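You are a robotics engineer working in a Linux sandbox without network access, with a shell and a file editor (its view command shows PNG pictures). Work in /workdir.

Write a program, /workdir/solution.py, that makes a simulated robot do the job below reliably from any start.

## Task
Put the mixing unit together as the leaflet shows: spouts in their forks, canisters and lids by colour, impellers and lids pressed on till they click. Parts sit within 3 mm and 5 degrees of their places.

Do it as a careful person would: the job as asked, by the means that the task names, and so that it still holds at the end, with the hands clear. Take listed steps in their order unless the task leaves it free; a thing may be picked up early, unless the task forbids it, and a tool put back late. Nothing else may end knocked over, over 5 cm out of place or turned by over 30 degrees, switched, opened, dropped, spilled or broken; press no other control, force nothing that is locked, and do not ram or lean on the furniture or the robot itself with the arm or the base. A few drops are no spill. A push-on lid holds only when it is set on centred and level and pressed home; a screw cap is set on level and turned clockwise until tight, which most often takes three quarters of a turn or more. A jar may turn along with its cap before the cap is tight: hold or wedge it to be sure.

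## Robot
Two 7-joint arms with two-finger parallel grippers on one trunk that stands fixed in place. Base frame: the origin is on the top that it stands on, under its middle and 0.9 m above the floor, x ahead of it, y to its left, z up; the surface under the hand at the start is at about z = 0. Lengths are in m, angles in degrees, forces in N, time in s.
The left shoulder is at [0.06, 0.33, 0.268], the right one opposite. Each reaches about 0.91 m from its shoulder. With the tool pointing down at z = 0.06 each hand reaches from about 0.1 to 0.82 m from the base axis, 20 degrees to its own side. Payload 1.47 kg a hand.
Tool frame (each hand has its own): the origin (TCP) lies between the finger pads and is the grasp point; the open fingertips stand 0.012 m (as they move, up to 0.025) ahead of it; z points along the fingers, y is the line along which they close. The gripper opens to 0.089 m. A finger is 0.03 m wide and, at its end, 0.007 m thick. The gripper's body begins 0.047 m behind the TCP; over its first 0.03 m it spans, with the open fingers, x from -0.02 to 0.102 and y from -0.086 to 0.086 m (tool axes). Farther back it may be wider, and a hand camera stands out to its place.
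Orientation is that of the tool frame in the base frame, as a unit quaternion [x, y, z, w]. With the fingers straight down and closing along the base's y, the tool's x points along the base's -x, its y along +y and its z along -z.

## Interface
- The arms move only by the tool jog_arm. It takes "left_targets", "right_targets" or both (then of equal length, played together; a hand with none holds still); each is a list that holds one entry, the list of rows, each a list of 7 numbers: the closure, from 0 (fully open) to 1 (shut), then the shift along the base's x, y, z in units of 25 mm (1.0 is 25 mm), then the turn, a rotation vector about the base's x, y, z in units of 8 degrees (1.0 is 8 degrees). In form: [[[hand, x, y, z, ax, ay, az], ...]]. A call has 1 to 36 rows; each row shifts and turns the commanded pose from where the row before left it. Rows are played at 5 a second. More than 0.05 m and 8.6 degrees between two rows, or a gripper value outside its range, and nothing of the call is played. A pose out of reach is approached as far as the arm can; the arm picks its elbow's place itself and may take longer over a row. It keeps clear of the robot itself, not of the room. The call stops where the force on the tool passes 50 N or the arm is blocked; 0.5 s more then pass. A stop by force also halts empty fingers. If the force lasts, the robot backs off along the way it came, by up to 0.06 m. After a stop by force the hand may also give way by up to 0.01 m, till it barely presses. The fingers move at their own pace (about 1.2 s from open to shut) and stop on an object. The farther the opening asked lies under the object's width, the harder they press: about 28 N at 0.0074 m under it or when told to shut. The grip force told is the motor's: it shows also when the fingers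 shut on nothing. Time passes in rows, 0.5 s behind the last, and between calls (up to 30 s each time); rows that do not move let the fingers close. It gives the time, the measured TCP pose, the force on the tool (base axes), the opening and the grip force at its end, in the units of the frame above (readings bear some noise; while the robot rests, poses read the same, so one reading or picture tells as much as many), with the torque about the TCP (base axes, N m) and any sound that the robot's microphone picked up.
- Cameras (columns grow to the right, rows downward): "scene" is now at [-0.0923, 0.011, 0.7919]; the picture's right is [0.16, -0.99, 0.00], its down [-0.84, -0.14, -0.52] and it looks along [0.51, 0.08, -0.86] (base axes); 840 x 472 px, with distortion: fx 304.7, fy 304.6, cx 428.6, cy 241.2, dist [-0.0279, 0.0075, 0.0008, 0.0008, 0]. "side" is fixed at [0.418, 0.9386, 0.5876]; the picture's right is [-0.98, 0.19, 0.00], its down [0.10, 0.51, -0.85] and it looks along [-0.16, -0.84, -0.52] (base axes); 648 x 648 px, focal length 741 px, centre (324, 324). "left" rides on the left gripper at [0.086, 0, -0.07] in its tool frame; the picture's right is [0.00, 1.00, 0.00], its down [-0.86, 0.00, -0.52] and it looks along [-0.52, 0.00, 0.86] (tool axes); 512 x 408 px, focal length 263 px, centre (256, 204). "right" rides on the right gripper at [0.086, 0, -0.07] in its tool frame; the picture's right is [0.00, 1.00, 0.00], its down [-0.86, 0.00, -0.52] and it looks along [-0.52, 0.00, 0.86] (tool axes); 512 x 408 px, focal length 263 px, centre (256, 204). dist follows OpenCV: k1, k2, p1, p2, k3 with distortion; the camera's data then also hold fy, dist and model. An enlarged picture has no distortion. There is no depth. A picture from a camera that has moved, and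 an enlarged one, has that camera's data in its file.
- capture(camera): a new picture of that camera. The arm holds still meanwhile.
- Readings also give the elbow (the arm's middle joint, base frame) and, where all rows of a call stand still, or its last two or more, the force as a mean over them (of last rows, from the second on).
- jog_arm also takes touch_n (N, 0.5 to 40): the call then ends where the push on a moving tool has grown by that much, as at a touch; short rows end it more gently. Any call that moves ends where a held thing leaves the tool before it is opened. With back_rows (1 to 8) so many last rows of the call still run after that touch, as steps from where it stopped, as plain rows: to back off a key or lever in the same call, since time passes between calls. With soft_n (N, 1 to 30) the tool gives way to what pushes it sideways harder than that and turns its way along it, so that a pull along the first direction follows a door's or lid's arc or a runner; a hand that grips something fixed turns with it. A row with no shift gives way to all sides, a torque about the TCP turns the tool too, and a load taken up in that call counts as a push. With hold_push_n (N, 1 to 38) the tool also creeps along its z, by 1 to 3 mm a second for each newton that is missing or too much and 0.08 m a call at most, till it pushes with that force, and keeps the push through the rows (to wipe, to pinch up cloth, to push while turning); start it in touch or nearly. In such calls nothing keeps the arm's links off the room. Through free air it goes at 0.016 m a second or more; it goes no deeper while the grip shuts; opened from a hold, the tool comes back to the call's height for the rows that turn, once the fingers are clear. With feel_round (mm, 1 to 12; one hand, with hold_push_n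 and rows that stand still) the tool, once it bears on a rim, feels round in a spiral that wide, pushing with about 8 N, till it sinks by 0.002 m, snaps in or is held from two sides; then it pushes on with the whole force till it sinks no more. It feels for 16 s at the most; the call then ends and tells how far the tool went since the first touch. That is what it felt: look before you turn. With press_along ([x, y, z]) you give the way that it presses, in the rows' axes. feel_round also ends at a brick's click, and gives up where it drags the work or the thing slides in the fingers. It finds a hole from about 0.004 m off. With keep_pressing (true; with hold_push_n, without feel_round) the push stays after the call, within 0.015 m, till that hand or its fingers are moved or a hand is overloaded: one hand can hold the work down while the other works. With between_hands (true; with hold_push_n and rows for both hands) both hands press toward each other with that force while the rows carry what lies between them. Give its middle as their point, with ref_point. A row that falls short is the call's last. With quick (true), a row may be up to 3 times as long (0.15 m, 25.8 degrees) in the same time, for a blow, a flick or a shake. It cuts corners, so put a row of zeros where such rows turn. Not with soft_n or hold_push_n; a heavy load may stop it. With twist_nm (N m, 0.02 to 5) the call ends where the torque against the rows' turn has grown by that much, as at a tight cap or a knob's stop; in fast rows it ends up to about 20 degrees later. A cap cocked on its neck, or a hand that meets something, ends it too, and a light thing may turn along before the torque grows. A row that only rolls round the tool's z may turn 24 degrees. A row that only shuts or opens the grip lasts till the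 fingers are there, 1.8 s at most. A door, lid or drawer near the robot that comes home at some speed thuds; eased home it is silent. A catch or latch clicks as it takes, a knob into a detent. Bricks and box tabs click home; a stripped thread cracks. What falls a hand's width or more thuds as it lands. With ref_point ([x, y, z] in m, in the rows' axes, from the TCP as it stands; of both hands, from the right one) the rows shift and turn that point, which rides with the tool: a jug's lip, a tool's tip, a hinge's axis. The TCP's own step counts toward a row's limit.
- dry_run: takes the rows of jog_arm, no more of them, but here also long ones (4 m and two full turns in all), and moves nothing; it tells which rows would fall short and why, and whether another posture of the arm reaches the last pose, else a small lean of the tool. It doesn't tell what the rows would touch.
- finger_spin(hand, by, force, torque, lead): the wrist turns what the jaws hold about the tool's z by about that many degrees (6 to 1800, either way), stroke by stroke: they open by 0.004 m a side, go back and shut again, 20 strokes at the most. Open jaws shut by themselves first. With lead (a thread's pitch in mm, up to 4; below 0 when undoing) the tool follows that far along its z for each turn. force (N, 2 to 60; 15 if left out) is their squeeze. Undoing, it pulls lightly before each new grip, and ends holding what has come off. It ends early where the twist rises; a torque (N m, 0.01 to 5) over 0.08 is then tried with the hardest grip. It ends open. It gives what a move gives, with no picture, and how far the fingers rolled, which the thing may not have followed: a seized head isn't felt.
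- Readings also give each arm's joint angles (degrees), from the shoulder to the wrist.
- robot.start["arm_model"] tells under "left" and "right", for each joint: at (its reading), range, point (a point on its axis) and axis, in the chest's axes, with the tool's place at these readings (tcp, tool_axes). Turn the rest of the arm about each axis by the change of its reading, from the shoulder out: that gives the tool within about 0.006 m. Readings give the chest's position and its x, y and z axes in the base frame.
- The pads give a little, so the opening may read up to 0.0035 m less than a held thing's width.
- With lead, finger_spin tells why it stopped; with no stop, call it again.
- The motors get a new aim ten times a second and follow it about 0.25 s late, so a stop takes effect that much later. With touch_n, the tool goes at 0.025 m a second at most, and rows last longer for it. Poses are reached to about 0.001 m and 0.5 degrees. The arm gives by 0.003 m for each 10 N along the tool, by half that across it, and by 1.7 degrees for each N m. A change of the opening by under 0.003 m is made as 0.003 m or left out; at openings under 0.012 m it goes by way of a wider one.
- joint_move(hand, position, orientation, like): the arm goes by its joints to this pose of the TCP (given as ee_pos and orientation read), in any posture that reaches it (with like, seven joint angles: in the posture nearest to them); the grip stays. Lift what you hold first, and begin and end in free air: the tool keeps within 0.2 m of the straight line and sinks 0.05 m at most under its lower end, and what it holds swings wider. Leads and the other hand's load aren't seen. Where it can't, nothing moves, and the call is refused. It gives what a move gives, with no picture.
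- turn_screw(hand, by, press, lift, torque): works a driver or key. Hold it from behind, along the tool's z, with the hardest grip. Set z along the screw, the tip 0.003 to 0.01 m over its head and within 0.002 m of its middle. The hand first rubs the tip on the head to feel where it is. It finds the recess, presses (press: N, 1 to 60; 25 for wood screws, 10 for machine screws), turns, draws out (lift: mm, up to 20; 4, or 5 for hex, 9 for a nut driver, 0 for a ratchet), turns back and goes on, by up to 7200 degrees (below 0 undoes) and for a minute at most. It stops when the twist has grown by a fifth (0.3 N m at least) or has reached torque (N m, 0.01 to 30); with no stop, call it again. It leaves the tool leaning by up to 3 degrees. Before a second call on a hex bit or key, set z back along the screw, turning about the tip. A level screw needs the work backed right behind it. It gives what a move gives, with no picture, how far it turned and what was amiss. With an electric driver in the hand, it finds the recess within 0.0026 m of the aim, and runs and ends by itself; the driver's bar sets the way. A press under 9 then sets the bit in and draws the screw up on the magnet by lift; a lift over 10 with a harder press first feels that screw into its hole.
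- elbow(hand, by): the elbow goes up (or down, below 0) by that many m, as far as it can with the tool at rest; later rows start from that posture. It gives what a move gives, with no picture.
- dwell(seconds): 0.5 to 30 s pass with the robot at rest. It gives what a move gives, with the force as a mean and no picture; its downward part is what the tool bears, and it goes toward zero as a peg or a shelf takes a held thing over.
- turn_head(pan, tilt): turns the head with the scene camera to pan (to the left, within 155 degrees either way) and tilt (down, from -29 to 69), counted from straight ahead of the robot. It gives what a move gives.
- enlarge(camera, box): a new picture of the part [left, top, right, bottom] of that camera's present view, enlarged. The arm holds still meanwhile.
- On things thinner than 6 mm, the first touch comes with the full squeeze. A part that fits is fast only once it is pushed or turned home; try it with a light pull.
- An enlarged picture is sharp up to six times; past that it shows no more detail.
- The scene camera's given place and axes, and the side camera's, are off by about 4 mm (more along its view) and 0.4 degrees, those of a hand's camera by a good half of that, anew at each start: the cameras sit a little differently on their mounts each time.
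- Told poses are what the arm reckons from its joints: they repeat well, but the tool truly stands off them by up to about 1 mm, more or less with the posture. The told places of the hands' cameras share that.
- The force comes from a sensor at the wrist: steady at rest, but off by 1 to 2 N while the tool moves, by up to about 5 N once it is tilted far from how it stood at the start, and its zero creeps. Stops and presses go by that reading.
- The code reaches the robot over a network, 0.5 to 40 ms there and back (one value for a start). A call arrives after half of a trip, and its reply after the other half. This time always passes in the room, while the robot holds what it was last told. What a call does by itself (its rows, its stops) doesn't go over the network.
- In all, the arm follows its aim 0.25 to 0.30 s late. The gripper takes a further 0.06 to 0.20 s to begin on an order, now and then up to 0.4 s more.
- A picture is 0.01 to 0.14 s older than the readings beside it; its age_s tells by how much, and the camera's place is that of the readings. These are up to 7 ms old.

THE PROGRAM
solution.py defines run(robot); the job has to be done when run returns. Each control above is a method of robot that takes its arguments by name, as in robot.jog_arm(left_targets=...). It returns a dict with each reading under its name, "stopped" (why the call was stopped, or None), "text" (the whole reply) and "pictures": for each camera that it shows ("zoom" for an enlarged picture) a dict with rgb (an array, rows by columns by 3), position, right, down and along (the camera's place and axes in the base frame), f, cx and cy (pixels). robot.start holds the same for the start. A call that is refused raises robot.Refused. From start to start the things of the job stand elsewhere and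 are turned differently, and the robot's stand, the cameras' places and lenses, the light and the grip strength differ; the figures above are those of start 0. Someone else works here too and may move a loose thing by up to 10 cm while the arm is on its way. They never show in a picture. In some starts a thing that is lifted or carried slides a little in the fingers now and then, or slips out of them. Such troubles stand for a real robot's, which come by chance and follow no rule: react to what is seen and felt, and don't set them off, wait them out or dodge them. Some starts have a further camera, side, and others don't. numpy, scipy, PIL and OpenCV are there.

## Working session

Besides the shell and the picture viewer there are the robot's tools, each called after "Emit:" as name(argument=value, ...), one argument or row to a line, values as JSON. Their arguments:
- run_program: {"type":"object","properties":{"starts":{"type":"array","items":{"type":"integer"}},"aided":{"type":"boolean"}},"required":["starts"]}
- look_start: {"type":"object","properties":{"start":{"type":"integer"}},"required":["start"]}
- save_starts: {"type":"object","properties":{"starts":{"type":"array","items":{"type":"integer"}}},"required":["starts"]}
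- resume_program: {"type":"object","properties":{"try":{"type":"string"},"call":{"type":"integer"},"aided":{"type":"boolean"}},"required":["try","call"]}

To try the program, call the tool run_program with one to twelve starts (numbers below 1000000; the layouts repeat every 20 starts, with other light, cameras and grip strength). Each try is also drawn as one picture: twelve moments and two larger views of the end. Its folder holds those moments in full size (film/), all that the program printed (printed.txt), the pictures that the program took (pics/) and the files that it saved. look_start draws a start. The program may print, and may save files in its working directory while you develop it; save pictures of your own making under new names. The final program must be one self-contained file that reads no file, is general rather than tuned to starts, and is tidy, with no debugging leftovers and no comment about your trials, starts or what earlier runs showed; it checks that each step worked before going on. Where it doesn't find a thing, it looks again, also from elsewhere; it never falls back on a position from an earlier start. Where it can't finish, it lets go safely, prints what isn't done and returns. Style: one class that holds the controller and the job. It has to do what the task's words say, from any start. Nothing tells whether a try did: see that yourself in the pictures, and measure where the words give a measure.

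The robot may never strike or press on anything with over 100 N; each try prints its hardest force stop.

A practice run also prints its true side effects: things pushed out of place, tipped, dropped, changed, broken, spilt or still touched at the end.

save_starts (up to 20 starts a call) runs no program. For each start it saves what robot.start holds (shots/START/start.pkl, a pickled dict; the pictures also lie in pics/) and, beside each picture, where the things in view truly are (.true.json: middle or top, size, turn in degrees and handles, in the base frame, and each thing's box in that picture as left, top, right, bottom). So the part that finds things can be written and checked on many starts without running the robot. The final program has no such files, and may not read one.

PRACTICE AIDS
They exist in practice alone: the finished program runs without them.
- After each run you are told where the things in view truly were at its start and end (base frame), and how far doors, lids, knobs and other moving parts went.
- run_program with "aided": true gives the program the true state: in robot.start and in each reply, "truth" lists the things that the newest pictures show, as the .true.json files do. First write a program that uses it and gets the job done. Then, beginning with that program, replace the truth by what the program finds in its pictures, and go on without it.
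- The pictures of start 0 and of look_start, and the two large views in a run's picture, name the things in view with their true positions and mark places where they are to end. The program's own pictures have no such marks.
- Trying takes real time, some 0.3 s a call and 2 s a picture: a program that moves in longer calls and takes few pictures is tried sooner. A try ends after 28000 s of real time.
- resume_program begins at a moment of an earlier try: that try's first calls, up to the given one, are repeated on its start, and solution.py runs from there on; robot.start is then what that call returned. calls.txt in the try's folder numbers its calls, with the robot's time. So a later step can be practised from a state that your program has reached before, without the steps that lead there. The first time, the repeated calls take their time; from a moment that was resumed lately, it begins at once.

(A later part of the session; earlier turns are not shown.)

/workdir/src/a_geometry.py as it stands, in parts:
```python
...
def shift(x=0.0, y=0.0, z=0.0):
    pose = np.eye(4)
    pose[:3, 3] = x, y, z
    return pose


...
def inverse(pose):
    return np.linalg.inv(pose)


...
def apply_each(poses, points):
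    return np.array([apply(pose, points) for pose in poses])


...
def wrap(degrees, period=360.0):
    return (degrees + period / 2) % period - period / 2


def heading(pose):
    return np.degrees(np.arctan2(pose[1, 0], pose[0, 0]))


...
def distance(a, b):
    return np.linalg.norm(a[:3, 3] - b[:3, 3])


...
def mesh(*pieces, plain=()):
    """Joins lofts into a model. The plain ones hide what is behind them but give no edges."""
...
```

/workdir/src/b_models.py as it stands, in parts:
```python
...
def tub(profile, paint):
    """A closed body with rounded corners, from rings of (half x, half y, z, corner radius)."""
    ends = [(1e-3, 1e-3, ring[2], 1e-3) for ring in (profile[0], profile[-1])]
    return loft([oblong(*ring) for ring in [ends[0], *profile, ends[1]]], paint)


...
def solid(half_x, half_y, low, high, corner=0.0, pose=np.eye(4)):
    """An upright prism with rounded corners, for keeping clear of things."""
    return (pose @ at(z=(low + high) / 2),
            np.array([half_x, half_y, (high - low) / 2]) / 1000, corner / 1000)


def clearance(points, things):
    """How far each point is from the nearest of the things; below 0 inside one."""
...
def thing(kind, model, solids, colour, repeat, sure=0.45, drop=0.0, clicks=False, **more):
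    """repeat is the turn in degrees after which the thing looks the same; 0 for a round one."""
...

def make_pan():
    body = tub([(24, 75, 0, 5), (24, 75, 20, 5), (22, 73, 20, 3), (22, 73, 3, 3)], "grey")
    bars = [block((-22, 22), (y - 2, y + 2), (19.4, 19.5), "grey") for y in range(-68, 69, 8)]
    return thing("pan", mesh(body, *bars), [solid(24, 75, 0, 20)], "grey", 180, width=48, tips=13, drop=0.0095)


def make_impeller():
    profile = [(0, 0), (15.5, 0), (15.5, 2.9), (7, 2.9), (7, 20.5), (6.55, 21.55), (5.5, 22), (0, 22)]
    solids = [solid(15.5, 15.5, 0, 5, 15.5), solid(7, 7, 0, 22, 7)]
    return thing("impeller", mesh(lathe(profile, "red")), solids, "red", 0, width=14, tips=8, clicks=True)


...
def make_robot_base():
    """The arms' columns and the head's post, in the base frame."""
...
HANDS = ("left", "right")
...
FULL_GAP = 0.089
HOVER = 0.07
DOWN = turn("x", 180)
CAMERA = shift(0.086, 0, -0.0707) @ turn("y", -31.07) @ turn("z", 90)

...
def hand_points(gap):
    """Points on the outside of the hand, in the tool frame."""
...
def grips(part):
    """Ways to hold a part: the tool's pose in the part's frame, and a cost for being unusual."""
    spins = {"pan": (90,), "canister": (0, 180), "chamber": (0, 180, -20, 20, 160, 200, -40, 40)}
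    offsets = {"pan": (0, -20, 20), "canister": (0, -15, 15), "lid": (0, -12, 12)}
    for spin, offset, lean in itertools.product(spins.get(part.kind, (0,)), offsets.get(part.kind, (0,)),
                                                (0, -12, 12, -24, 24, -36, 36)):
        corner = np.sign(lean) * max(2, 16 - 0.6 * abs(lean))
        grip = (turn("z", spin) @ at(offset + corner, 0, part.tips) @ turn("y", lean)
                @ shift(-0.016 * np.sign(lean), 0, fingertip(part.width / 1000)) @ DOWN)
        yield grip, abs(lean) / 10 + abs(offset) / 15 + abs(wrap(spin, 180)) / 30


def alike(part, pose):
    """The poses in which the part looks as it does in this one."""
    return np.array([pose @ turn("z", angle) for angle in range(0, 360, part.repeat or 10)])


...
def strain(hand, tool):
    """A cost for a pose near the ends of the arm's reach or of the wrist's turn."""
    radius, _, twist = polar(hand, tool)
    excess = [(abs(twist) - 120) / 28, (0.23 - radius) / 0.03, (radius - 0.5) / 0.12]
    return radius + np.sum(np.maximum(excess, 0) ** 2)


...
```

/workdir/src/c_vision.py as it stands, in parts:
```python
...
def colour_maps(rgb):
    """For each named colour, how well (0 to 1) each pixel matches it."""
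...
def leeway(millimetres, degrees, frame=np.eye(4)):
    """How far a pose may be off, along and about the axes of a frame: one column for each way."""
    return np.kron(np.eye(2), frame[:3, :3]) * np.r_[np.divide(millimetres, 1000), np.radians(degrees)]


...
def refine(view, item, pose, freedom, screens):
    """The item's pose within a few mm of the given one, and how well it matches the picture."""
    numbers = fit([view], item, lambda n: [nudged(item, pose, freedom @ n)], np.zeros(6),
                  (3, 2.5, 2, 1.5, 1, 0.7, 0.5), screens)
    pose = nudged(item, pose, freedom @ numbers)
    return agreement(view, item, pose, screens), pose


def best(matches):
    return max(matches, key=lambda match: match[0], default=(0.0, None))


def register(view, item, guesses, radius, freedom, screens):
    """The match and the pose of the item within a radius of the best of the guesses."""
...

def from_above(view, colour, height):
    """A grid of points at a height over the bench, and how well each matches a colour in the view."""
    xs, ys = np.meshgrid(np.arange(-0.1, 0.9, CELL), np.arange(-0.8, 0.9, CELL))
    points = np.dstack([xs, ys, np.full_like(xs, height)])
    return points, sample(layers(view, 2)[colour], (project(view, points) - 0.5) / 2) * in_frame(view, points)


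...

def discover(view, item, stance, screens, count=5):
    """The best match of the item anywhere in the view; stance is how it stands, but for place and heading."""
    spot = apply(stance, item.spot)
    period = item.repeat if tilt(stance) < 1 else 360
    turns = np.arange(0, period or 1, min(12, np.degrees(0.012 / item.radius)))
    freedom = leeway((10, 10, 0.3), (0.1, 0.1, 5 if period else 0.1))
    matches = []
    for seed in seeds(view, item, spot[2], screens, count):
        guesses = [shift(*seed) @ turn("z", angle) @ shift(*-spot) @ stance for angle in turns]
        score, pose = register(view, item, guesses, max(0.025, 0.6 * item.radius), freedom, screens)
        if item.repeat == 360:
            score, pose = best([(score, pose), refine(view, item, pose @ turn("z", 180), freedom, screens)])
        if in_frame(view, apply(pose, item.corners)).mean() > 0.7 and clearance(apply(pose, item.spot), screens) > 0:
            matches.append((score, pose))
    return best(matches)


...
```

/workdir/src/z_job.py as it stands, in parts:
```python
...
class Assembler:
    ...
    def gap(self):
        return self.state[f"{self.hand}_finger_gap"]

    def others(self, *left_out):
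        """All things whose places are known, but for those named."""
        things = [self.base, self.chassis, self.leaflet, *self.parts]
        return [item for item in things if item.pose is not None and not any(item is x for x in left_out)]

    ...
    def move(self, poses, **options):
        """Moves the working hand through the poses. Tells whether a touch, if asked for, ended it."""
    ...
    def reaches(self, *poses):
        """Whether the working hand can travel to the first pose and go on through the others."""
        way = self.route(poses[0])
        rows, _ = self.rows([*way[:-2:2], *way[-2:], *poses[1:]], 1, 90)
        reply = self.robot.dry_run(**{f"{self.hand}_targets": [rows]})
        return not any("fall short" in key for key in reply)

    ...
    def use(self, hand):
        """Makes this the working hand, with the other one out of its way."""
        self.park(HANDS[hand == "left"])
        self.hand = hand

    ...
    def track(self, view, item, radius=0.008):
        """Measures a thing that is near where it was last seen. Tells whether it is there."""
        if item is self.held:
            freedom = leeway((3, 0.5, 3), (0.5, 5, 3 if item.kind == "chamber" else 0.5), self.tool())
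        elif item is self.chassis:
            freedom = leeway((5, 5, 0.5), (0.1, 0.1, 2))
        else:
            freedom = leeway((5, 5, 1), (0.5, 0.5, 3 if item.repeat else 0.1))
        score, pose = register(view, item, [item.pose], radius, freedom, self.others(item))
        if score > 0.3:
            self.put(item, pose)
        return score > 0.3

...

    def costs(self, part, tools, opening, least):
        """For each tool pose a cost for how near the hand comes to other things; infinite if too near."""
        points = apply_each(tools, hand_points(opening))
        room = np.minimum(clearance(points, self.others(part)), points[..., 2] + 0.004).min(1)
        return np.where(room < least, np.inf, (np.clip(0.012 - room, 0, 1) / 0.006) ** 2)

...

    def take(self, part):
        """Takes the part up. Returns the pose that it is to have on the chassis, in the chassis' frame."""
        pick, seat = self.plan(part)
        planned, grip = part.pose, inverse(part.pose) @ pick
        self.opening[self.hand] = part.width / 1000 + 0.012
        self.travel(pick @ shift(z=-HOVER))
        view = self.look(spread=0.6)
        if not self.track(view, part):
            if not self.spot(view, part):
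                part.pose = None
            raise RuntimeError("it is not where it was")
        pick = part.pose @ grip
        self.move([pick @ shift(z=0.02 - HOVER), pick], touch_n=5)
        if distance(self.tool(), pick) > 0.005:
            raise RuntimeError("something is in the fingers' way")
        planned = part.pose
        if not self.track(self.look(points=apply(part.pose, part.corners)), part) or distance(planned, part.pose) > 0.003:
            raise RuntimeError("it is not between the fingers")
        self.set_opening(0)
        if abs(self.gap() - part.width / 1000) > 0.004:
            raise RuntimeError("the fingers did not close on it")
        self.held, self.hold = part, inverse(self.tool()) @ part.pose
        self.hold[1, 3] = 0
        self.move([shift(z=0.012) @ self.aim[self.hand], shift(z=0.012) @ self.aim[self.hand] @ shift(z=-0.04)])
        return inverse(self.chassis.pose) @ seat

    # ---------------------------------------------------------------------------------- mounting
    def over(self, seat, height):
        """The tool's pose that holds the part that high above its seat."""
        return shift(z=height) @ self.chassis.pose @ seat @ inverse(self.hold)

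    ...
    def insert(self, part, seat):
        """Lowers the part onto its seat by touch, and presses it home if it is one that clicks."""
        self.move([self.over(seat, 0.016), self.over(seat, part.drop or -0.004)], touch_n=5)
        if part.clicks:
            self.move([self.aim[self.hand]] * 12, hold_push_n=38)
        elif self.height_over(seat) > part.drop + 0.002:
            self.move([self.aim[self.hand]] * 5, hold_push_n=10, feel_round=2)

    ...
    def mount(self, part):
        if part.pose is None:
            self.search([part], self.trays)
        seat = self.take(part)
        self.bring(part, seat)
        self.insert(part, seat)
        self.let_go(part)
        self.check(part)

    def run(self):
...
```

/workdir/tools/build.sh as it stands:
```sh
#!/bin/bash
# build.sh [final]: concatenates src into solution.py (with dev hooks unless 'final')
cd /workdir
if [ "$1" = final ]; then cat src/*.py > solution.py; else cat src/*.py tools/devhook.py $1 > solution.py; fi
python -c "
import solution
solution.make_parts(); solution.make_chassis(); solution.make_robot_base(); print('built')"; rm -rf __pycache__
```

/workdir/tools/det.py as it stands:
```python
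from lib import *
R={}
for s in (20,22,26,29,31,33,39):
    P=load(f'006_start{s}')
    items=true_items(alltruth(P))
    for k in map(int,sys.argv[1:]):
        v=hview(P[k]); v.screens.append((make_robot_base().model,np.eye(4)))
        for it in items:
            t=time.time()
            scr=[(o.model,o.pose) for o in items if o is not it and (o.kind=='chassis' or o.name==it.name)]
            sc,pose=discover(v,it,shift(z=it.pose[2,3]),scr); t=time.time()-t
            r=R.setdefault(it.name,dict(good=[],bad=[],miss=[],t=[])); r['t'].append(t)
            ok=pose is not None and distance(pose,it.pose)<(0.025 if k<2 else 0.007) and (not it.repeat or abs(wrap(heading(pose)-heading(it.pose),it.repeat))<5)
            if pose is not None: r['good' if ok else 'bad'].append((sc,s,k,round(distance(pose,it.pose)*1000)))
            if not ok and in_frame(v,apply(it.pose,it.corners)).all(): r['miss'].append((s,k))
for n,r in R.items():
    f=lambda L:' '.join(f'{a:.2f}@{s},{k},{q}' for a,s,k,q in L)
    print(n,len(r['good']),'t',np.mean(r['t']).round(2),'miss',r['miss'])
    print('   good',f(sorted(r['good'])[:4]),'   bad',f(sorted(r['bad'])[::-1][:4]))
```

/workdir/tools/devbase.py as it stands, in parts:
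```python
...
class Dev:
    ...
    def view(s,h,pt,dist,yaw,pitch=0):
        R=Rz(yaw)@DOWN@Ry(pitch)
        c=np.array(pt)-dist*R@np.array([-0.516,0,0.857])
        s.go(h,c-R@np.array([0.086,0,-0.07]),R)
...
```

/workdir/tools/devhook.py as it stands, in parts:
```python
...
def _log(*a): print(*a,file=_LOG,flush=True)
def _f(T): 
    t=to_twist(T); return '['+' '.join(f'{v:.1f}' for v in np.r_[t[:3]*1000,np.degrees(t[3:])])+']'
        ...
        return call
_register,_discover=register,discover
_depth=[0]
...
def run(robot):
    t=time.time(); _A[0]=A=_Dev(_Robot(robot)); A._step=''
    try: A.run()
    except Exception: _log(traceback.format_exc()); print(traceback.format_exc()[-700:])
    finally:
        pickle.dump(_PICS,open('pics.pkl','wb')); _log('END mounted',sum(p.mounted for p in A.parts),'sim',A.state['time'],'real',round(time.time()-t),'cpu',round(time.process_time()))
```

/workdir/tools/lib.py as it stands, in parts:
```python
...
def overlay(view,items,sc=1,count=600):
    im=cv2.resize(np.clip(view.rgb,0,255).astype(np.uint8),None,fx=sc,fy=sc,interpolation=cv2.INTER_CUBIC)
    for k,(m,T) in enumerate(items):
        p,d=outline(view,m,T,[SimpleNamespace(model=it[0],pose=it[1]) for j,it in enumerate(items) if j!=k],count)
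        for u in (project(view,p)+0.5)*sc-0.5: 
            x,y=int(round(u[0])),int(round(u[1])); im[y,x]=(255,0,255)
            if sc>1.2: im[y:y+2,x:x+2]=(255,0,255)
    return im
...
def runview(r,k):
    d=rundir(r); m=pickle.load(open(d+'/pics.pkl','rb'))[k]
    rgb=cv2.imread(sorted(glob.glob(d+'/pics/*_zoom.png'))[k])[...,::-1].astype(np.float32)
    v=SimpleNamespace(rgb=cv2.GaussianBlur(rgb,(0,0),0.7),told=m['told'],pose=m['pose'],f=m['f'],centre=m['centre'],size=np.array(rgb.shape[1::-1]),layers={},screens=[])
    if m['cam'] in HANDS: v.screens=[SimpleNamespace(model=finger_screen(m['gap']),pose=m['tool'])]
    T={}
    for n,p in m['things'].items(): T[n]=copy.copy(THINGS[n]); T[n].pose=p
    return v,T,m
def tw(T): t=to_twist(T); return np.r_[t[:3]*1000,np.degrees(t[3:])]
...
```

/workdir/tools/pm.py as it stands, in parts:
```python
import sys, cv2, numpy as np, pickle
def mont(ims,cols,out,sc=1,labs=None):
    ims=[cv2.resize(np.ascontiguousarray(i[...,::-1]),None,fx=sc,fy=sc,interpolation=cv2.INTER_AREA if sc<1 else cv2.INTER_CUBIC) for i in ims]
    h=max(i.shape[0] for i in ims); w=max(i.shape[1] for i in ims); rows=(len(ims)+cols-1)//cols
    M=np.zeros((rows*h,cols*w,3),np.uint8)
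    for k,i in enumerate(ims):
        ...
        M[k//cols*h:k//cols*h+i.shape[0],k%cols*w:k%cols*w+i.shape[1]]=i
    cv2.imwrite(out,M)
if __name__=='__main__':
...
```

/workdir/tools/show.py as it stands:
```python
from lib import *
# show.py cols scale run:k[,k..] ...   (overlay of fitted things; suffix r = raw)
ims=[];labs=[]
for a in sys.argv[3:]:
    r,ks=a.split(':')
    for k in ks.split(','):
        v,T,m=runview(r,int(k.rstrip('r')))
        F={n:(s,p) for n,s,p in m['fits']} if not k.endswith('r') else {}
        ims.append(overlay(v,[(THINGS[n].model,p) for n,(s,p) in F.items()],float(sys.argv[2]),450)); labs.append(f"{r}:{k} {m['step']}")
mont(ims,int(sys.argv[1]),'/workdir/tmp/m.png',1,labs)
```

```bash
cd /workdir && cut -c1-200 runs/010*/log.txt | head -90
```

```text
  #1 t6.8 jog_arm right_targets=3 [250.3, -659.2, 300.1] F [0.0, 0.3, -0.1] g 0.0889 J [11, -39, -53, 123, -31, 84, -52]  
  #2 t13.2 jog_arm left_targets=26 [329.6, 429.8, 199.0] F [-0.1, 0.1, 0.0] g 0.06 J [6, -39, -24, 153, -16, 64, -6]  
pan 0.135 0.03 cam 1 off 0.022
  0 (145, 26)2 52   (164, 26)2 12   (200, 38)  ok   (240, 43)  ok   (268, 45)  ok  
  8 (180, 35)  ok   (196, 36)  ok   (225, 45)  ok   (259, 47)  ok   (284, 48)  ok  
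 16 (216, 44)  ok   (228, 45)  ok   (252, 49)  ok   (280, 51)  ok   (300, 51)  ok  
pan 0.135 0.03 cam 1 off 0.06
  0 (162, 53)2 22*  (188, 51)  ok   (229, 54)  ok   (272, 58)  ok   (302, 62)  ok  
  8 (195, 59)  ok   (216, 54)  ok   (252, 58)  ok   (289, 63)  ok   (315, 66)  ok  
 16 (228, 61)  ok   (246, 57)  ok   (276, 62)  ok   (308, 68)  ok   (331, 71)  ok  
pan 0.135 0.03 cam -1 off 0.022
  0 (145, 26)2 53   (164, 26)2 12   (200, 38)  ok   (240, 43)  ok   (268, 45)  ok  
  8 (180, 35)  ok   (196, 36)  ok   (225, 45)  ok   (259, 47)  ok   (284, 48)  ok  
 16 (216, 44)  ok   (228, 45)  ok   (252, 49)  ok   (280, 51)  ok   (300, 51)  ok  
pan 0.135 0.03 cam -1 off 0.06
  0 (162, 53)2 24*  (188, 51)  ok   (229, 54)  ok   (272, 58)  ok   (302, 62)  ok  
  8 (195, 59)  ok   (216, 54)  ok   (252, 58)  ok   (289, 63)  ok   (315, 66)  ok  
 16 (228, 61)  ok   (246, 57)  ok   (276, 62)  ok   (308, 68)  ok   (331, 71)  ok  
pan 0.107 0.017 cam 1 off 0.022
  0 (114, -4)B  5 h (133, -3)B  9 h (172, 11)B 66   (214, 17)B 45   (244, 17)B 32  
  8 (150,  5)B  6 h (165,  6)B 69   (196, 18)B 44   (231, 20)B 29   (257, 20)B 20  
 16 (186, 16)B 42   (198, 17)B 36   (222, 24)B 25   (251, 24)B 16   (273, 24)B 10  
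pan 0.107 0.017 cam 1 off 0.06
  0 (132, 28)2 68*  (159, 23)2 13*  (203, 28)  ok   (247, 33)  ok   (278, 36)  ok  
  8 (164, 30)2  5*  (186, 27)  ok   (224, 33)  ok   (263, 38)  ok   (290, 40)  ok  
 16 (197, 34)  ok   (216, 32)  ok   (247, 38)  ok   (280, 42)  ok   (304, 44)  ok  
pan 0.107 0.017 cam -1 off 0.022
  0 (114, -4)B  4 h (133, -3)B 24 h (172, 11)B 66   (214, 17)B 45   (244, 17)B 32  
  8 (150,  5)B 12 h (165,  6)B 69   (196, 18)B 44   (231, 20)B 28   (257, 20)B 20  
 16 (186, 16)B 44   (198, 17)B 37   (222, 24)B 23   (251, 24)B 15   (273, 24)B 10  
pan 0.107 0.017 cam -1 off 0.06
  0 (132, 28)2 69*  (159, 23)2 17*  (203, 28)  ok   (247, 33)  ok   (278, 36)  ok  
  8 (164, 30)2  8*  (186, 27)  ok   (224, 33)  ok   (263, 38)  ok   (290, 40)  ok  
 16 (197, 34)  ok   (216, 32)  ok   (247, 38)  ok   (280, 42)  ok   (304, 44)  ok  
```

```bash
cd /workdir && python - <<'E'
s=open('src/z_job.py').read()
i=s.index('    def costs('); j=s.index('    def take(')
s=s[:i]+'''    def room(self, part, tools, opening):
        """For each tool pose, how far the hand is from touching anything but the part."""
        points = apply_each(tools, hand_points(opening))
        return np.min([clearance(points, self.others(part, self.base)), points[..., 2] + 0.002,
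                       clearance(points, [self.base]) - 0.025], axis=(0, 2))

    def costs(self, hand, part, tools, play):
        """How awkward each tool pose is with that much play beside the part; infinite if impossible."""
        room = self.room(part, tools, part.width / 1000 + 2 * play)
        cramp = np.where(room < play / 3 - 0.001, np.inf, (np.clip(0.012 - room, 0, 1) / 0.006) ** 2)
        return cramp + [strain(hand, tool) for tool in tools]

    def seatings(self, hand, part, grip):
        """The ways to seat a part with this grip, as (cost, hand, tool pose)."""
        tools = shift(z=part.drop) @ alike(part, self.chassis.pose @ part.seat) @ grip
        blind = [abs(wrap(heading(tool) - heading(self.chassis.pose))) / 80 for tool in tools]
        return [(cost, hand, tool) for cost, tool in zip(self.costs(hand, part, tools, 0.0015) + blind, tools)]

    def choose(self, options):
        """The tool pose of the cheapest option that its hand reaches, or None. That hand then works."""
        failed = []
        for cost, hand, tool in sorted(options, key=lambda option: option[0]):
            if cost == np.inf or len(failed) > 25:
                break
            if not any(hand == other and distance(bad, tool) < 0.012 and np.abs(bad - tool).max() < 0.19
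                       for other, bad in failed):
                self.use(hand)
                if self.reaches(tool @ shift(z=-HOVER), tool):
                    return tool
                failed.append((hand, tool))
        return None

    def plan(self, part):
        """The tool's pose for taking the part; if it can be had, one that serves for seating it too."""
        options = []
        for hand, (grip, cost) in itertools.product(HANDS, grips(part)):
            cost += min(30, *(option[0] for option in self.seatings(hand, part, grip))) + 0.3 * (hand != self.hand)
            tools = alike(part, part.pose) @ grip
            options += [(cost + more, hand, tool) for more, tool in zip(self.costs(hand, part, tools, PLAY), tools)]
        self.opening = dict.fromkeys(HANDS, part.width / 1000 + 2 * PLAY)
        pick = self.choose(options)
        if pick is None:
            raise RuntimeError("no hand can take it where it lies")
        return pick

'''+s[j:]
s=s.replace('''        """Takes the part up. Returns the pose that it is to have on the chassis, in the chassis' frame."""
        pick, seat = self.plan(part)
        planned, grip = part.pose, inverse(part.pose) @ pick
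        self.opening[self.hand] = part.width / 1000 + 0.012
''','''        pick = self.plan(part)
        grip = inverse(part.pose) @ pick
''')
s=s.replace('''        return inverse(self.chassis.pose) @ seat
''','')
s=s.replace('''        seat = self.take(part)
''','''        self.take(part)
        tool = self.choose(self.seatings(self.hand, part, inverse(self.hold)))
        if tool is None:
            raise RuntimeError("relay needed")
        seat = inverse(self.chassis.pose) @ shift(z=-part.drop) @ tool @ self.hold
''')
s=s.replace('''        self.move([self.over(seat, 0.016), self.over(seat, part.drop or -0.004)], touch_n=5)
''','''        way = np.array([self.over(seat, height) for height in np.arange(0.016, -0.0041, -0.0005)])
        free = np.flatnonzero(self.room(part, way, self.gap()) > 0.0004)
        self.move([way[0], way[free.max(initial=0)]], touch_n=5)
''')
open('src/z_job.py','w').write(s)
s=open('src/b_models.py').read()
s=s.replace('HOVER = 0.07\n','HOVER = 0.07\nPLAY = 0.006\n').replace('drop=0.0095','drop=0.014').replace('"pan": (0, -20, 20)','"pan": (0, -22, 22, -58, 58)')
s=s.replace('''    excess = [(abs(twist) - 120) / 28, (0.23 - radius) / 0.03, (radius - 0.5) / 0.12]
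    return radius + np.sum(np.maximum(excess, 0) ** 2)''','''    excess = [(abs(twist) - 120) / 28, (0.23 - radius) / 0.025, (radius - 0.5) / 0.1]
    return radius + np.sum(np.maximum(excess, 0) ** 2) if 0.18 < radius < 0.7 else np.inf''')
open('src/b_models.py','w').write(s)
E
tools/build.sh
```

```text
built
```

Emit:
run_program(
  starts=[5],
)

```text
start 5: the program ran to its end; ended at 70 s after 32 calls; force stops 0; side effects: none; picture: runs/011_start5/film.png
truly, at the start (base frame, m): mixer chassis middle [0.27, 0.11, 0.063], turned -90.0 degrees; mixer drip pan middle [0.195, 0.36, 0.014], turned -90.0 degrees; blue whipper chamber middle [0.204, -0.08, 0.025], turned -90.0 degrees; white mixer funnel middle [0.293, -0.075, 0.023], turned -90.0 degrees; black steam cover middle [0.38, -0.075, 0.012], turned -90.0 degrees; green tea canister middle [0.33, 0.38, 0.039], turned -90.0 degrees; blue whipper chamber middle [0.204, -0.165, 0.025], turned -90.0 degrees; white mixer funnel middle [0.293, -0.162, 0.023], turned -90.0 degrees; black steam cover middle [0.38, -0.162, 0.012], turned -90.0 degrees; brown coffee canister middle [0.331, 0.293, 0.039], turned -90.0 degrees; red impeller middle [0.174, -0.254, 0.015], turned -145.0 degrees; green canister lid middle [0.36, -0.25, 0.012], turned -90.0 degrees; red impeller middle [0.265, -0.247, 0.015], turned -90.0 degrees; brown canister lid middle [0.355, 0.467, 0.012], turned -90.0 degrees; mixing unit leaflet middle [0.555, -0.18, 0.133], turned -90.0 degrees; samosa middle [0.52, 0.165, 0.032], turned 90.0 degrees
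truly, at the end (base frame, m): mixer chassis middle [0.27, 0.11, 0.063], turned -90.0 degrees; mixer drip pan middle [0.195, 0.36, 0.014], turned -90.0 degrees; blue whipper chamber middle [0.204, -0.08, 0.025], turned -90.0 degrees; white mixer funnel middle [0.293, -0.075, 0.023], turned -90.0 degrees; black steam cover middle [0.38, -0.075, 0.012], turned -90.0 degrees; green tea canister middle [0.33, 0.38, 0.039], turned -90.0 degrees; blue whipper chamber middle [0.204, -0.165, 0.025], turned -90.0 degrees; white mixer funnel middle [0.293, -0.162, 0.023], turned -90.0 degrees; black steam cover middle [0.38, -0.162, 0.012], turned -90.0 degrees; brown coffee canister middle [0.331, 0.293, 0.039], turned -90.0 degrees; red impeller middle [0.174, -0.254, 0.015], turned -145.0 degrees; green canister lid middle [0.36, -0.25, 0.012], turned -90.0 degrees; red impeller middle [0.265, -0.247, 0.015], turned -90.0 degrees; brown canister lid middle [0.355, 0.467, 0.012], turned -90.0 degrees; yellow canister tray middle [0.28, 0.38, 0.006], turned -90.0 degrees; chutney bowl middle [0.54, 0.34, 0.019], turned -180.0 degrees
elf.take(part)
    ~~~~~~~~~^^^^^^
  File "solution.py", line 1128, in f
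    try: r=getattr(Assembler,name)(s,*a,**k)
           ~~~~~~~~~~~~~~~~~~~~~~~^^^^^^^^^^
  File "solution.py", line 972, in take
    pick = self.plan(part)
  File "solution.py", line 1132, in f
    if name=='plan': _log('    pick',s.hand,_p(r[0]),'polar',np.round(polar(s.hand,r[0]),2))
                                            ~~^^^^^^
  File "solution.py", line 1093, in _p
    def _p(T): return f'({T[0,3]*1000:.1f},{T[1,3]*1000:.1f},{T[2,3]*1000:.1f} h{heading(T):.1f} t{min(tilt(T),180-tilt(T)):.1f})'
                          ~^^^^^
IndexError: too many indices for array: array is 1-dimensional, but 2 were indexed
```

```bash
cd /workdir && sed -n '/MOUNT/,$p' runs/011_start5/log.txt | cut -c1-330 | head -90
```

```text
MOUNT PAN left
 take pan left
 plan pan left
  #31 dry {'left hand would fall short': "row 9 (row 9: the arm would meet the robot's body; short by 0.007 m and 0.0 degrees; no clear posture reaches the last pose from here; it does with the tool turned by [0.0, 12.0, -9.0] degrees about the base axes)"}
Traceback (most recent call last):
  File "solution.py", line 1141, in run
    try: A.run()
         ~~~~~^^
  File "solution.py", line 1074, in run
    self.mount(part)
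    ~~~~~~~~~~^^^^^^
  File "solution.py", line 1128, in f
    try: r=getattr(Assembler,name)(s,*a,**k)
           ~~~~~~~~~~~~~~~~~~~~~~~^^^^^^^^^^
  File "solution.py", line 1051, in mount
    self.take(part)
    ~~~~~~~~~^^^^^^
  File "solution.py", line 1128, in f
    try: r=getattr(Assembler,name)(s,*a,**k)
           ~~~~~~~~~~~~~~~~~~~~~~~^^^^^^^^^^
  File "solution.py", line 972, in take
    pick = self.plan(part)
  File "solution.py", line 1132, in f
    if name=='plan': _log('    pick',s.hand,_p(r[0]),'polar',np.round(polar(s.hand,r[0]),2))
                                            ~~^^^^^^
  File "solution.py", line 1093, in _p
    def _p(T): return f'({T[0,3]*1000:.1f},{T[1,3]*1000:.1f},{T[2,3]*1000:.1f} h{heading(T):.1f} t{min(tilt(T),180-tilt(T)):.1f})'
                          ~^^^^^
IndexError: too many indices for array: array is 1-dimensional, but 2 were indexed

END mounted 0 sim 64.1 real 82 cpu 20
```

```bash
cd /workdir && sed -i "s/_p(r\[0\]),'polar',np.round(polar(s.hand,r\[0\]),2)/_p(r),'polar',np.round(polar(s.hand,r),2)/; s/print(traceback.format_exc()\[-700:\])/print('CRASH')/" tools/devhook.py && tools/build.sh
```

```text
built
```

Emit:
run_program(
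  starts=[5],
)

```text
start 5: the program ran to its end; ended at 77 s after 37 calls; force stops 0; side effects: none; picture: runs/012_start5/film.png
truly, at the start (base frame, m): mixer chassis middle [0.27, 0.11, 0.063], turned -90.0 degrees; mixer drip pan middle [0.195, 0.36, 0.014], turned -90.0 degrees; blue whipper chamber middle [0.204, -0.08, 0.025], turned -90.0 degrees; white mixer funnel middle [0.293, -0.075, 0.023], turned -90.0 degrees; black steam cover middle [0.38, -0.075, 0.012], turned -90.0 degrees; green tea canister middle [0.33, 0.38, 0.039], turned -90.0 degrees; blue whipper chamber middle [0.204, -0.165, 0.025], turned -90.0 degrees; white mixer funnel middle [0.293, -0.162, 0.023], turned -90.0 degrees; black steam cover middle [0.38, -0.162, 0.012], turned -90.0 degrees; brown coffee canister middle [0.331, 0.293, 0.039], turned -90.0 degrees; red impeller middle [0.174, -0.254, 0.015], turned -145.0 degrees; green canister lid middle [0.36, -0.25, 0.012], turned -90.0 degrees; red impeller middle [0.265, -0.247, 0.015], turned -90.0 degrees; brown canister lid middle [0.355, 0.467, 0.012], turned -90.0 degrees; mixing unit leaflet middle [0.555, -0.18, 0.133], turned -90.0 degrees; samosa middle [0.52, 0.165, 0.032], turned 90.0 degrees
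truly, at the end (base frame, m): mixer chassis middle [0.27, 0.11, 0.063], turned -90.0 degrees; mixer drip pan middle [0.195, 0.36, 0.014], turned -90.0 degrees; blue whipper chamber middle [0.204, -0.08, 0.025], turned -90.0 degrees; white mixer funnel middle [0.293, -0.075, 0.023], turned -90.0 degrees; black steam cover middle [0.38, -0.075, 0.012], turned -90.0 degrees; green tea canister middle [0.33, 0.38, 0.039], turned -90.0 degrees; blue whipper chamber middle [0.204, -0.165, 0.025], turned -90.0 degrees; white mixer funnel middle [0.293, -0.162, 0.023], turned -90.0 degrees; black steam cover middle [0.38, -0.162, 0.012], turned -90.0 degrees; brown coffee canister middle [0.331, 0.293, 0.039], turned -90.0 degrees; red impeller middle [0.174, -0.254, 0.015], turned -145.0 degrees; green canister lid middle [0.36, -0.25, 0.012], turned -90.0 degrees; red impeller middle [0.265, -0.247, 0.015], turned -90.0 degrees; brown canister lid middle [0.355, 0.467, 0.012], turned -90.0 degrees; yellow canister tray middle [0.28, 0.38, 0.006], turned -90.0 degrees; chai jug middle [0.25, 0.691, 0.05], turned 90.0 degrees
pan: it is not between the fingers
```

```bash
cd /workdir && sed -n '/MOUNT/,$p' runs/012_start5/log.txt | cut -c1-330 | head -90
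```

```text
MOUNT PAN left
 take pan left
 plan pan left
  #31 dry {'left hand would fall short': "row 9 (row 9: the arm would meet the robot's body; short by 0.015 m and 0.0 degrees; no clear posture reaches the last pose from here; it does with the tool turned by [0.0, 12.0, -9.0] degrees about the base axes)"}
    pick left (197.0,379.9,45.4 h89.9 t36.0) polar [ 0.24 54.9  35.05]
  #33 t73.4 jog_arm left_targets=13 [197.7, 421.2, 101.8] F [0.1, -0.4, -1.2] g 0.06 J [-20, -30, -41, 164, 2, 69, 37]  
  #34 pic 9 left f428
    reg pan 0.50 d [-1.2 -0.8 0.3 0.2 -0.2 0.7]
  #35 t77.3 jog_arm left_targets=16 touch_n=5 [194.2, 378.4, 45.5] F [0.1, -0.6, -1.2] g 0.06 J [-16, -25, -42, 174, 6, 54, 34]  
  #36 pic 10 left f580
    reg pan 0.48 d [0.7 -3.9 0.8 -0.1 0.2 -0.4]
 !! it is not between the fingers
  #37 pic 11 left f269
END mounted 0 sim 77.3 real 85 cpu 19
```

```bash
cd /workdir && python tools/show.py 2 1.5 5:9,10
```

```text
(no output)
```

View /workdir/tmp/m.png

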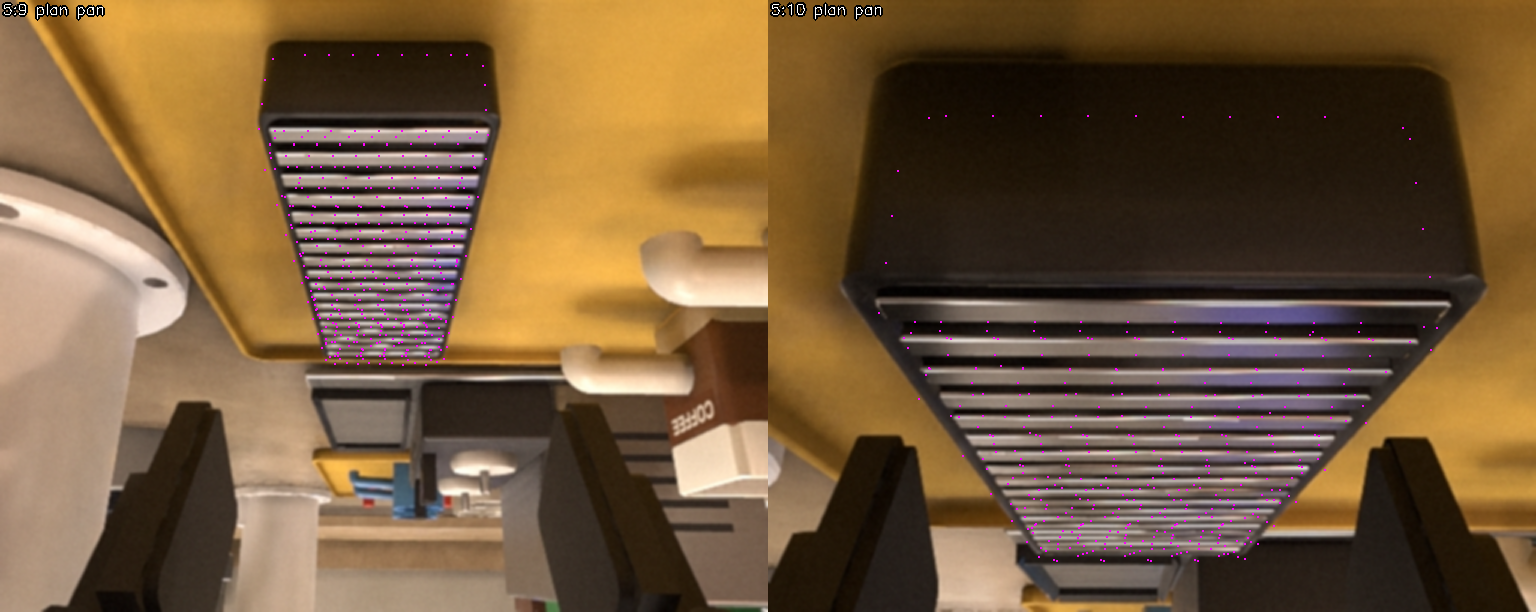

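```bash
cd /workdir && python - <<'E'
s=open('src/b_models.py').read()
i=s.index('def make_pan'); j=s.index('def make_impeller')
s=s[:i]+'''def make_pan():
    body = tub([(24, 75, 0, 5), (24, 75, 20, 5)], "grey")
    return thing("pan", mesh(body), [solid(24, 75, 0, 20)], "grey", 180, width=48, tips=13, drop=0.014)


'''+s[j:]
s=s.replace('yield grip, abs(lean) / 10 +','yield grip, max(lean / 8, -lean / 12) +')
open('src/b_models.py','w').write(s)
s=open('tools/det.py').read()
s=s.replace("v.screens.append((make_robot_base().model,np.eye(4)))","v.screens.append(make_robot_base())").replace("[(o.model,o.pose) for o in items if o is not it and (o.kind=='chassis' or o.name==it.name)]","[o for o in items if o is not it and (o.kind in('chassis','canister') or o.name==it.name)]").replace("sys.argv[1:]","sys.argv[2:]").replace("            t=time.time()\n","            if it.kind not in sys.argv[1]: continue\n            t=time.time()\n")
open('tools/det.py','w').write(s)
E
cd tools; python det.py pan 1 6; python - <<'E'
from lib import *
for k in (9,10):
    v,T,m=runview(5,k); it=T['pan']
    for d in (-6,0,6):
        s,p=register(v,it,[shift(0.195,0.36+d/1000,0.004)],0.008,leeway((5,5,1),(.5,.5,3)),[]); print(k,round(s,2),tw(p))
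E
cd ..; tools/build.sh
```

```text
mixer drip pan 9 t 0.75 miss [(20, 1), (26, 1), (29, 1), (31, 1), (39, 1)]
   good 0.35@33,1,5 0.46@20,6,3 0.46@22,1,10 0.59@39,6,5    bad 0.98@39,1,321 0.84@29,1,209 0.72@31,1,257 0.58@20,1,423
9 0.59 [196.3  359.71   4.04   0.32   0.08  -0.11]
9 0.56 [196.27 359.61   4.05   0.32   0.23  -0.11]
9 0.36 [196.31 365.54   4.05  -0.25   0.03  -0.15]
10 0.26 [196.44 356.92   4.55   0.46  -0.01   0.02]
10 0.29 [197.42 351.98   3.78   0.11   0.19  -0.07]
10 0.14 [196.31 364.87   4.4    0.1   -0.02   0.43]
built
```

```bash
cd /workdir && python - <<'E'
s=open('src/z_job.py').read()
s=s.replace('''        score, pose = register(view, item, [item.pose], radius, freedom, self.others(item))
''','''        score, pose = follow(view, item, radius, freedom, self.others(item))
''')
open('src/z_job.py','w').write(s)
s=open('src/c_vision.py').read()
s=s.replace('''def from_above(''','''def follow(view, item, radius, freedom, screens):
    """The match and the pose of the item within a radius of where it is thought to be."""
    return best([refine(view, item, item.pose, freedom, screens),
                 register(view, item, [item.pose], radius, freedom, screens)])


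def from_above(''')
open('src/c_vision.py','w').write(s)
s=open('tools/devhook.py').read()
i=s.index('_register,_discover'); j=s.index('def discover')
s=s[:i]+'''_follow,_discover=follow,discover
_depth=[0]
def follow(view,item,*a):
    r=_follow(view,item,*a)
    _log(f'    reg {item.name} {r[0]:.2f} d',_f(inverse(item.pose)@r[1])); _PICS[view.k]['fits'].append((item.name,r[0],r[1]))
    return r
'''+s[j:]
open('tools/devhook.py','w').write(s)
E
cd tools; python - <<'E'
from lib import *
ims=[]
for k in (9,10):
    v,T,m=runview(5,k); it=T['pan']
    for d in (-2,0,2):
        s,p=refine(v,it,shift(0.196,0.3597+d/1000,0.004),leeway((5,5,1),(.5,.5,3)),[]); print(k,round(s,2),tw(p))
        if d==0:
            im=overlay(v,[(it.model,p)],1.2); ims+=[im,(np.dstack([colour_maps(v.rgb)['grey']]*3)*255).astype(np.uint8)]
mont(ims,2,'../tmp/m.png')
E
```

```text
9 0.6 [196.31 357.76   3.85   0.49   0.    -0.14]
9 0.55 [196.32 359.81   4.08   0.3   -0.03  -0.11]
9 0.64 [196.29 360.17   3.67   0.79   0.09  -0.12]
10 0.32 [196.35 358.25   4.33   0.17  -0.03   0.56]
10 0.27 [196.4  359.84   4.72   0.42   0.26   0.08]
10 0.22 [196.42 360.3    4.66   0.34  -0.01  -0.  ]
```

View /workdir/tmp/m.png

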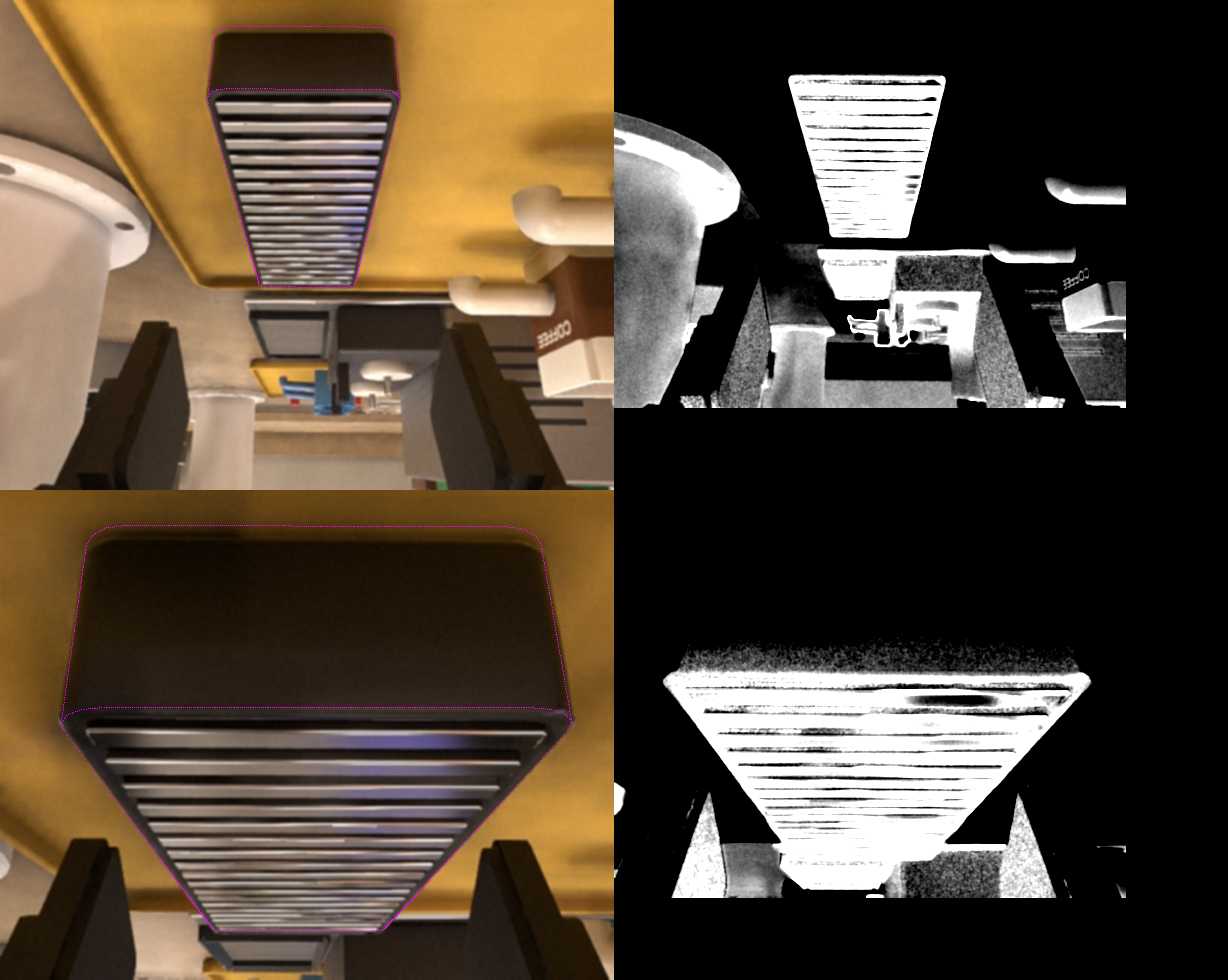

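```bash
cd /workdir/tools; python - <<'E'
from lib import *
V=[runview(5,k)[0] for k in (9,10)]
for ins,h,cr in ((1.5,1.5,5),(2,2,5),(1.5,3,5),(2,3,5),(2,2,4),(2,3,4),(2.5,2.5,4),(1.5,3,4),(2,4,4),(3,3,4)):
    it=thing("pan",mesh(tub([(24-ins,75-ins,0,cr-ins),(24,75,h,cr),(24,75,20,cr)],["","","","grey"])),[],"grey",180)
    o=[]
    for v in V:
      for d in (-1.5,1.5):
        s,p=refine(v,it,shift(0.196,0.3597+d/1000,0.004),leeway((5,5,1),(.5,.5,3)),[]); o+=[round(s,2),tw(p)[1:4]]
    print(ins,h,cr,*o)
E
```

```text
1.5 1.5 5 0.82 [359.02   3.91   0.2 ] 0.69 [361.11   3.56   0.41] 0.71 [358.42   4.46   0.14] 0.73 [360.39   4.66   0.51]
2 2 5 0.82 [359.71   4.06   0.34] 0.87 [359.97   3.66   0.78] 0.75 [359.42   4.66   0.33] 0.61 [360.45   4.63   0.21]
1.5 3 5 0.8 [359.03   3.91   0.19] 0.67 [361.14   3.56   0.41] 0.71 [358.38   4.43   0.15] 0.74 [360.41   4.67   0.52]
2 3 5 0.8 [359.73   4.06   0.34] 0.85 [359.98   3.66   0.79] 0.73 [359.38   4.65   0.32] 0.63 [360.46   4.63   0.23]
2 2 4 0.86 [359.35   3.86   0.27] 0.89 [359.64   3.49   0.71] 0.84 [359.39   4.68   0.31] 0.5 [359.9    4.35   0.03]
2 3 4 0.82 [359.49   3.9    0.3 ] 0.88 [359.74   3.52   0.74] 0.81 [359.4    4.68   0.31] 0.49 [359.79   4.31   0.01]
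2.5 2.5 4 0.72 [359.21   3.88   0.24] 0.79 [360.12   3.57   0.72] 0.8 [359.74   4.61   0.39] 0.53 [360.54   4.4    0.07]
1.5 3 4 0.85 [358.95   3.86   0.17] 0.62 [361.27   3.61   0.45] 0.72 [359.14   4.86   0.12] 0.64 [359.87   4.61   0.36]
2 4 4 0.83 [359.49   3.92   0.28] 0.87 [359.75   3.53   0.74] 0.81 [359.4    4.68   0.31] 0.52 [360.17   4.46   0.12]
3 3 4 0.55 [358.49   3.92   0.4 ] 0.67 [360.42   3.51   0.55] 0.59 [359.7    4.59   0.41] 0.52 [360.91   4.37   0.  ]
```

```bash
cd /workdir && python - <<'E'
s=open('src/b_models.py').read()
s=s.replace('''    body = tub([(24, 75, 0, 5), (24, 75, 20, 5)], "grey")
''','''    profile = [(22, 73, 0, 2), (24, 75, 2, 4), (24, 75, 19.7, 4), (23.7, 74.7, 20, 3.7), (22, 70, 19.8, 0.1)]
    body = tub(profile, [""] * 5 + ["grey"])
''')
open('src/b_models.py','w').write(s)
E
cd tools;  python - <<'E'
from lib import *
for k in (9,10):
    v=runview(5,k)[0]; it=make_pan()
    for d in (-5,-1.5,1.5,5):
        it.pose=shift(0.196,0.3597+d/1000,0.004); s,p=follow(v,it,0.008,leeway((5,5,1),(.5,.5,3)),[]); print(round(s,2),tw(p))
E
python det.py pan 2 6; cd ..; tools/build.sh
```

```text
0.72 [196.3  354.77   4.34   0.07  -0.01  -0.15]
0.93 [196.29 359.52   4.21   0.05   0.08  -0.12]
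0.93 [196.29 359.53   4.22   0.05   0.08  -0.12]
0.93 [196.29 359.54   4.23   0.05   0.08  -0.13]
0.61 [195.97 357.1    4.54  -0.24  -0.05   0.33]
0.87 [196.33 359.51   5.1    0.11   0.06  -0.08]
0.86 [196.33 359.51   5.13   0.09   0.05  -0.08]
0.75 [196.45 360.4    4.97  -0.17   0.12  -0.29]
mixer drip pan 7 t 0.78 miss []
   good 0.50@33,6,2 0.56@20,6,2 0.60@31,6,3 0.66@22,6,2    bad 0.45@22,2,675 0.44@29,2,594 0.42@26,2,659 0.41@39,2,728
built
```

Emit:
run_program(
  starts=[5],
)

```text
start 5: the program ran to its end; ended at 70 s after 31 calls; force stops 0; side effects: none; picture: runs/013_start5/film.png
truly, at the start (base frame, m): mixer chassis middle [0.27, 0.11, 0.063], turned -90.0 degrees; mixer drip pan middle [0.195, 0.36, 0.014], turned -90.0 degrees; blue whipper chamber middle [0.204, -0.08, 0.025], turned -90.0 degrees; white mixer funnel middle [0.293, -0.075, 0.023], turned -90.0 degrees; black steam cover middle [0.38, -0.075, 0.012], turned -90.0 degrees; green tea canister middle [0.33, 0.38, 0.039], turned -90.0 degrees; blue whipper chamber middle [0.204, -0.165, 0.025], turned -90.0 degrees; white mixer funnel middle [0.293, -0.162, 0.023], turned -90.0 degrees; black steam cover middle [0.38, -0.162, 0.012], turned -90.0 degrees; brown coffee canister middle [0.331, 0.293, 0.039], turned -90.0 degrees; red impeller middle [0.174, -0.254, 0.015], turned -145.0 degrees; green canister lid middle [0.36, -0.25, 0.012], turned -90.0 degrees; red impeller middle [0.265, -0.247, 0.015], turned -90.0 degrees; brown canister lid middle [0.355, 0.467, 0.012], turned -90.0 degrees; mixing unit leaflet middle [0.555, -0.18, 0.133], turned -90.0 degrees; samosa middle [0.52, 0.165, 0.032], turned 90.0 degrees
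truly, at the end (base frame, m): mixer chassis middle [0.27, 0.11, 0.063], turned -90.0 degrees; mixer drip pan middle [0.195, 0.36, 0.014], turned -90.0 degrees; blue whipper chamber middle [0.204, -0.08, 0.025], turned -90.0 degrees; white mixer funnel middle [0.293, -0.075, 0.023], turned -90.0 degrees; black steam cover middle [0.38, -0.075, 0.012], turned -90.0 degrees; green tea canister middle [0.33, 0.38, 0.039], turned -90.0 degrees; blue whipper chamber middle [0.204, -0.165, 0.025], turned -90.0 degrees; white mixer funnel middle [0.293, -0.162, 0.023], turned -90.0 degrees; black steam cover middle [0.38, -0.162, 0.012], turned -90.0 degrees; brown coffee canister middle [0.331, 0.293, 0.039], turned -90.0 degrees; red impeller middle [0.174, -0.254, 0.015], turned -145.0 degrees; green canister lid middle [0.36, -0.25, 0.012], turned -90.0 degrees; red impeller middle [0.265, -0.247, 0.015], turned -90.0 degrees; brown canister lid middle [0.355, 0.467, 0.012], turned -90.0 degrees; yellow canister tray middle [0.28, 0.38, 0.006], turned -90.0 degrees; chutney bowl middle [0.54, 0.34, 0.019], turned -180.0 degrees
pan: no hand can take it where it lies
```

```bash
cd /workdir && sed -n '/MOUNT/,$p' runs/013_start5/log.txt | cut -c1-330 | head -90
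```

```text
MOUNT PAN left
 take pan left
 plan pan left
 !! no hand can take it where it lies
  #31 pic 9 left f269
END mounted 0 sim 63.8 real 71 cpu 19
```

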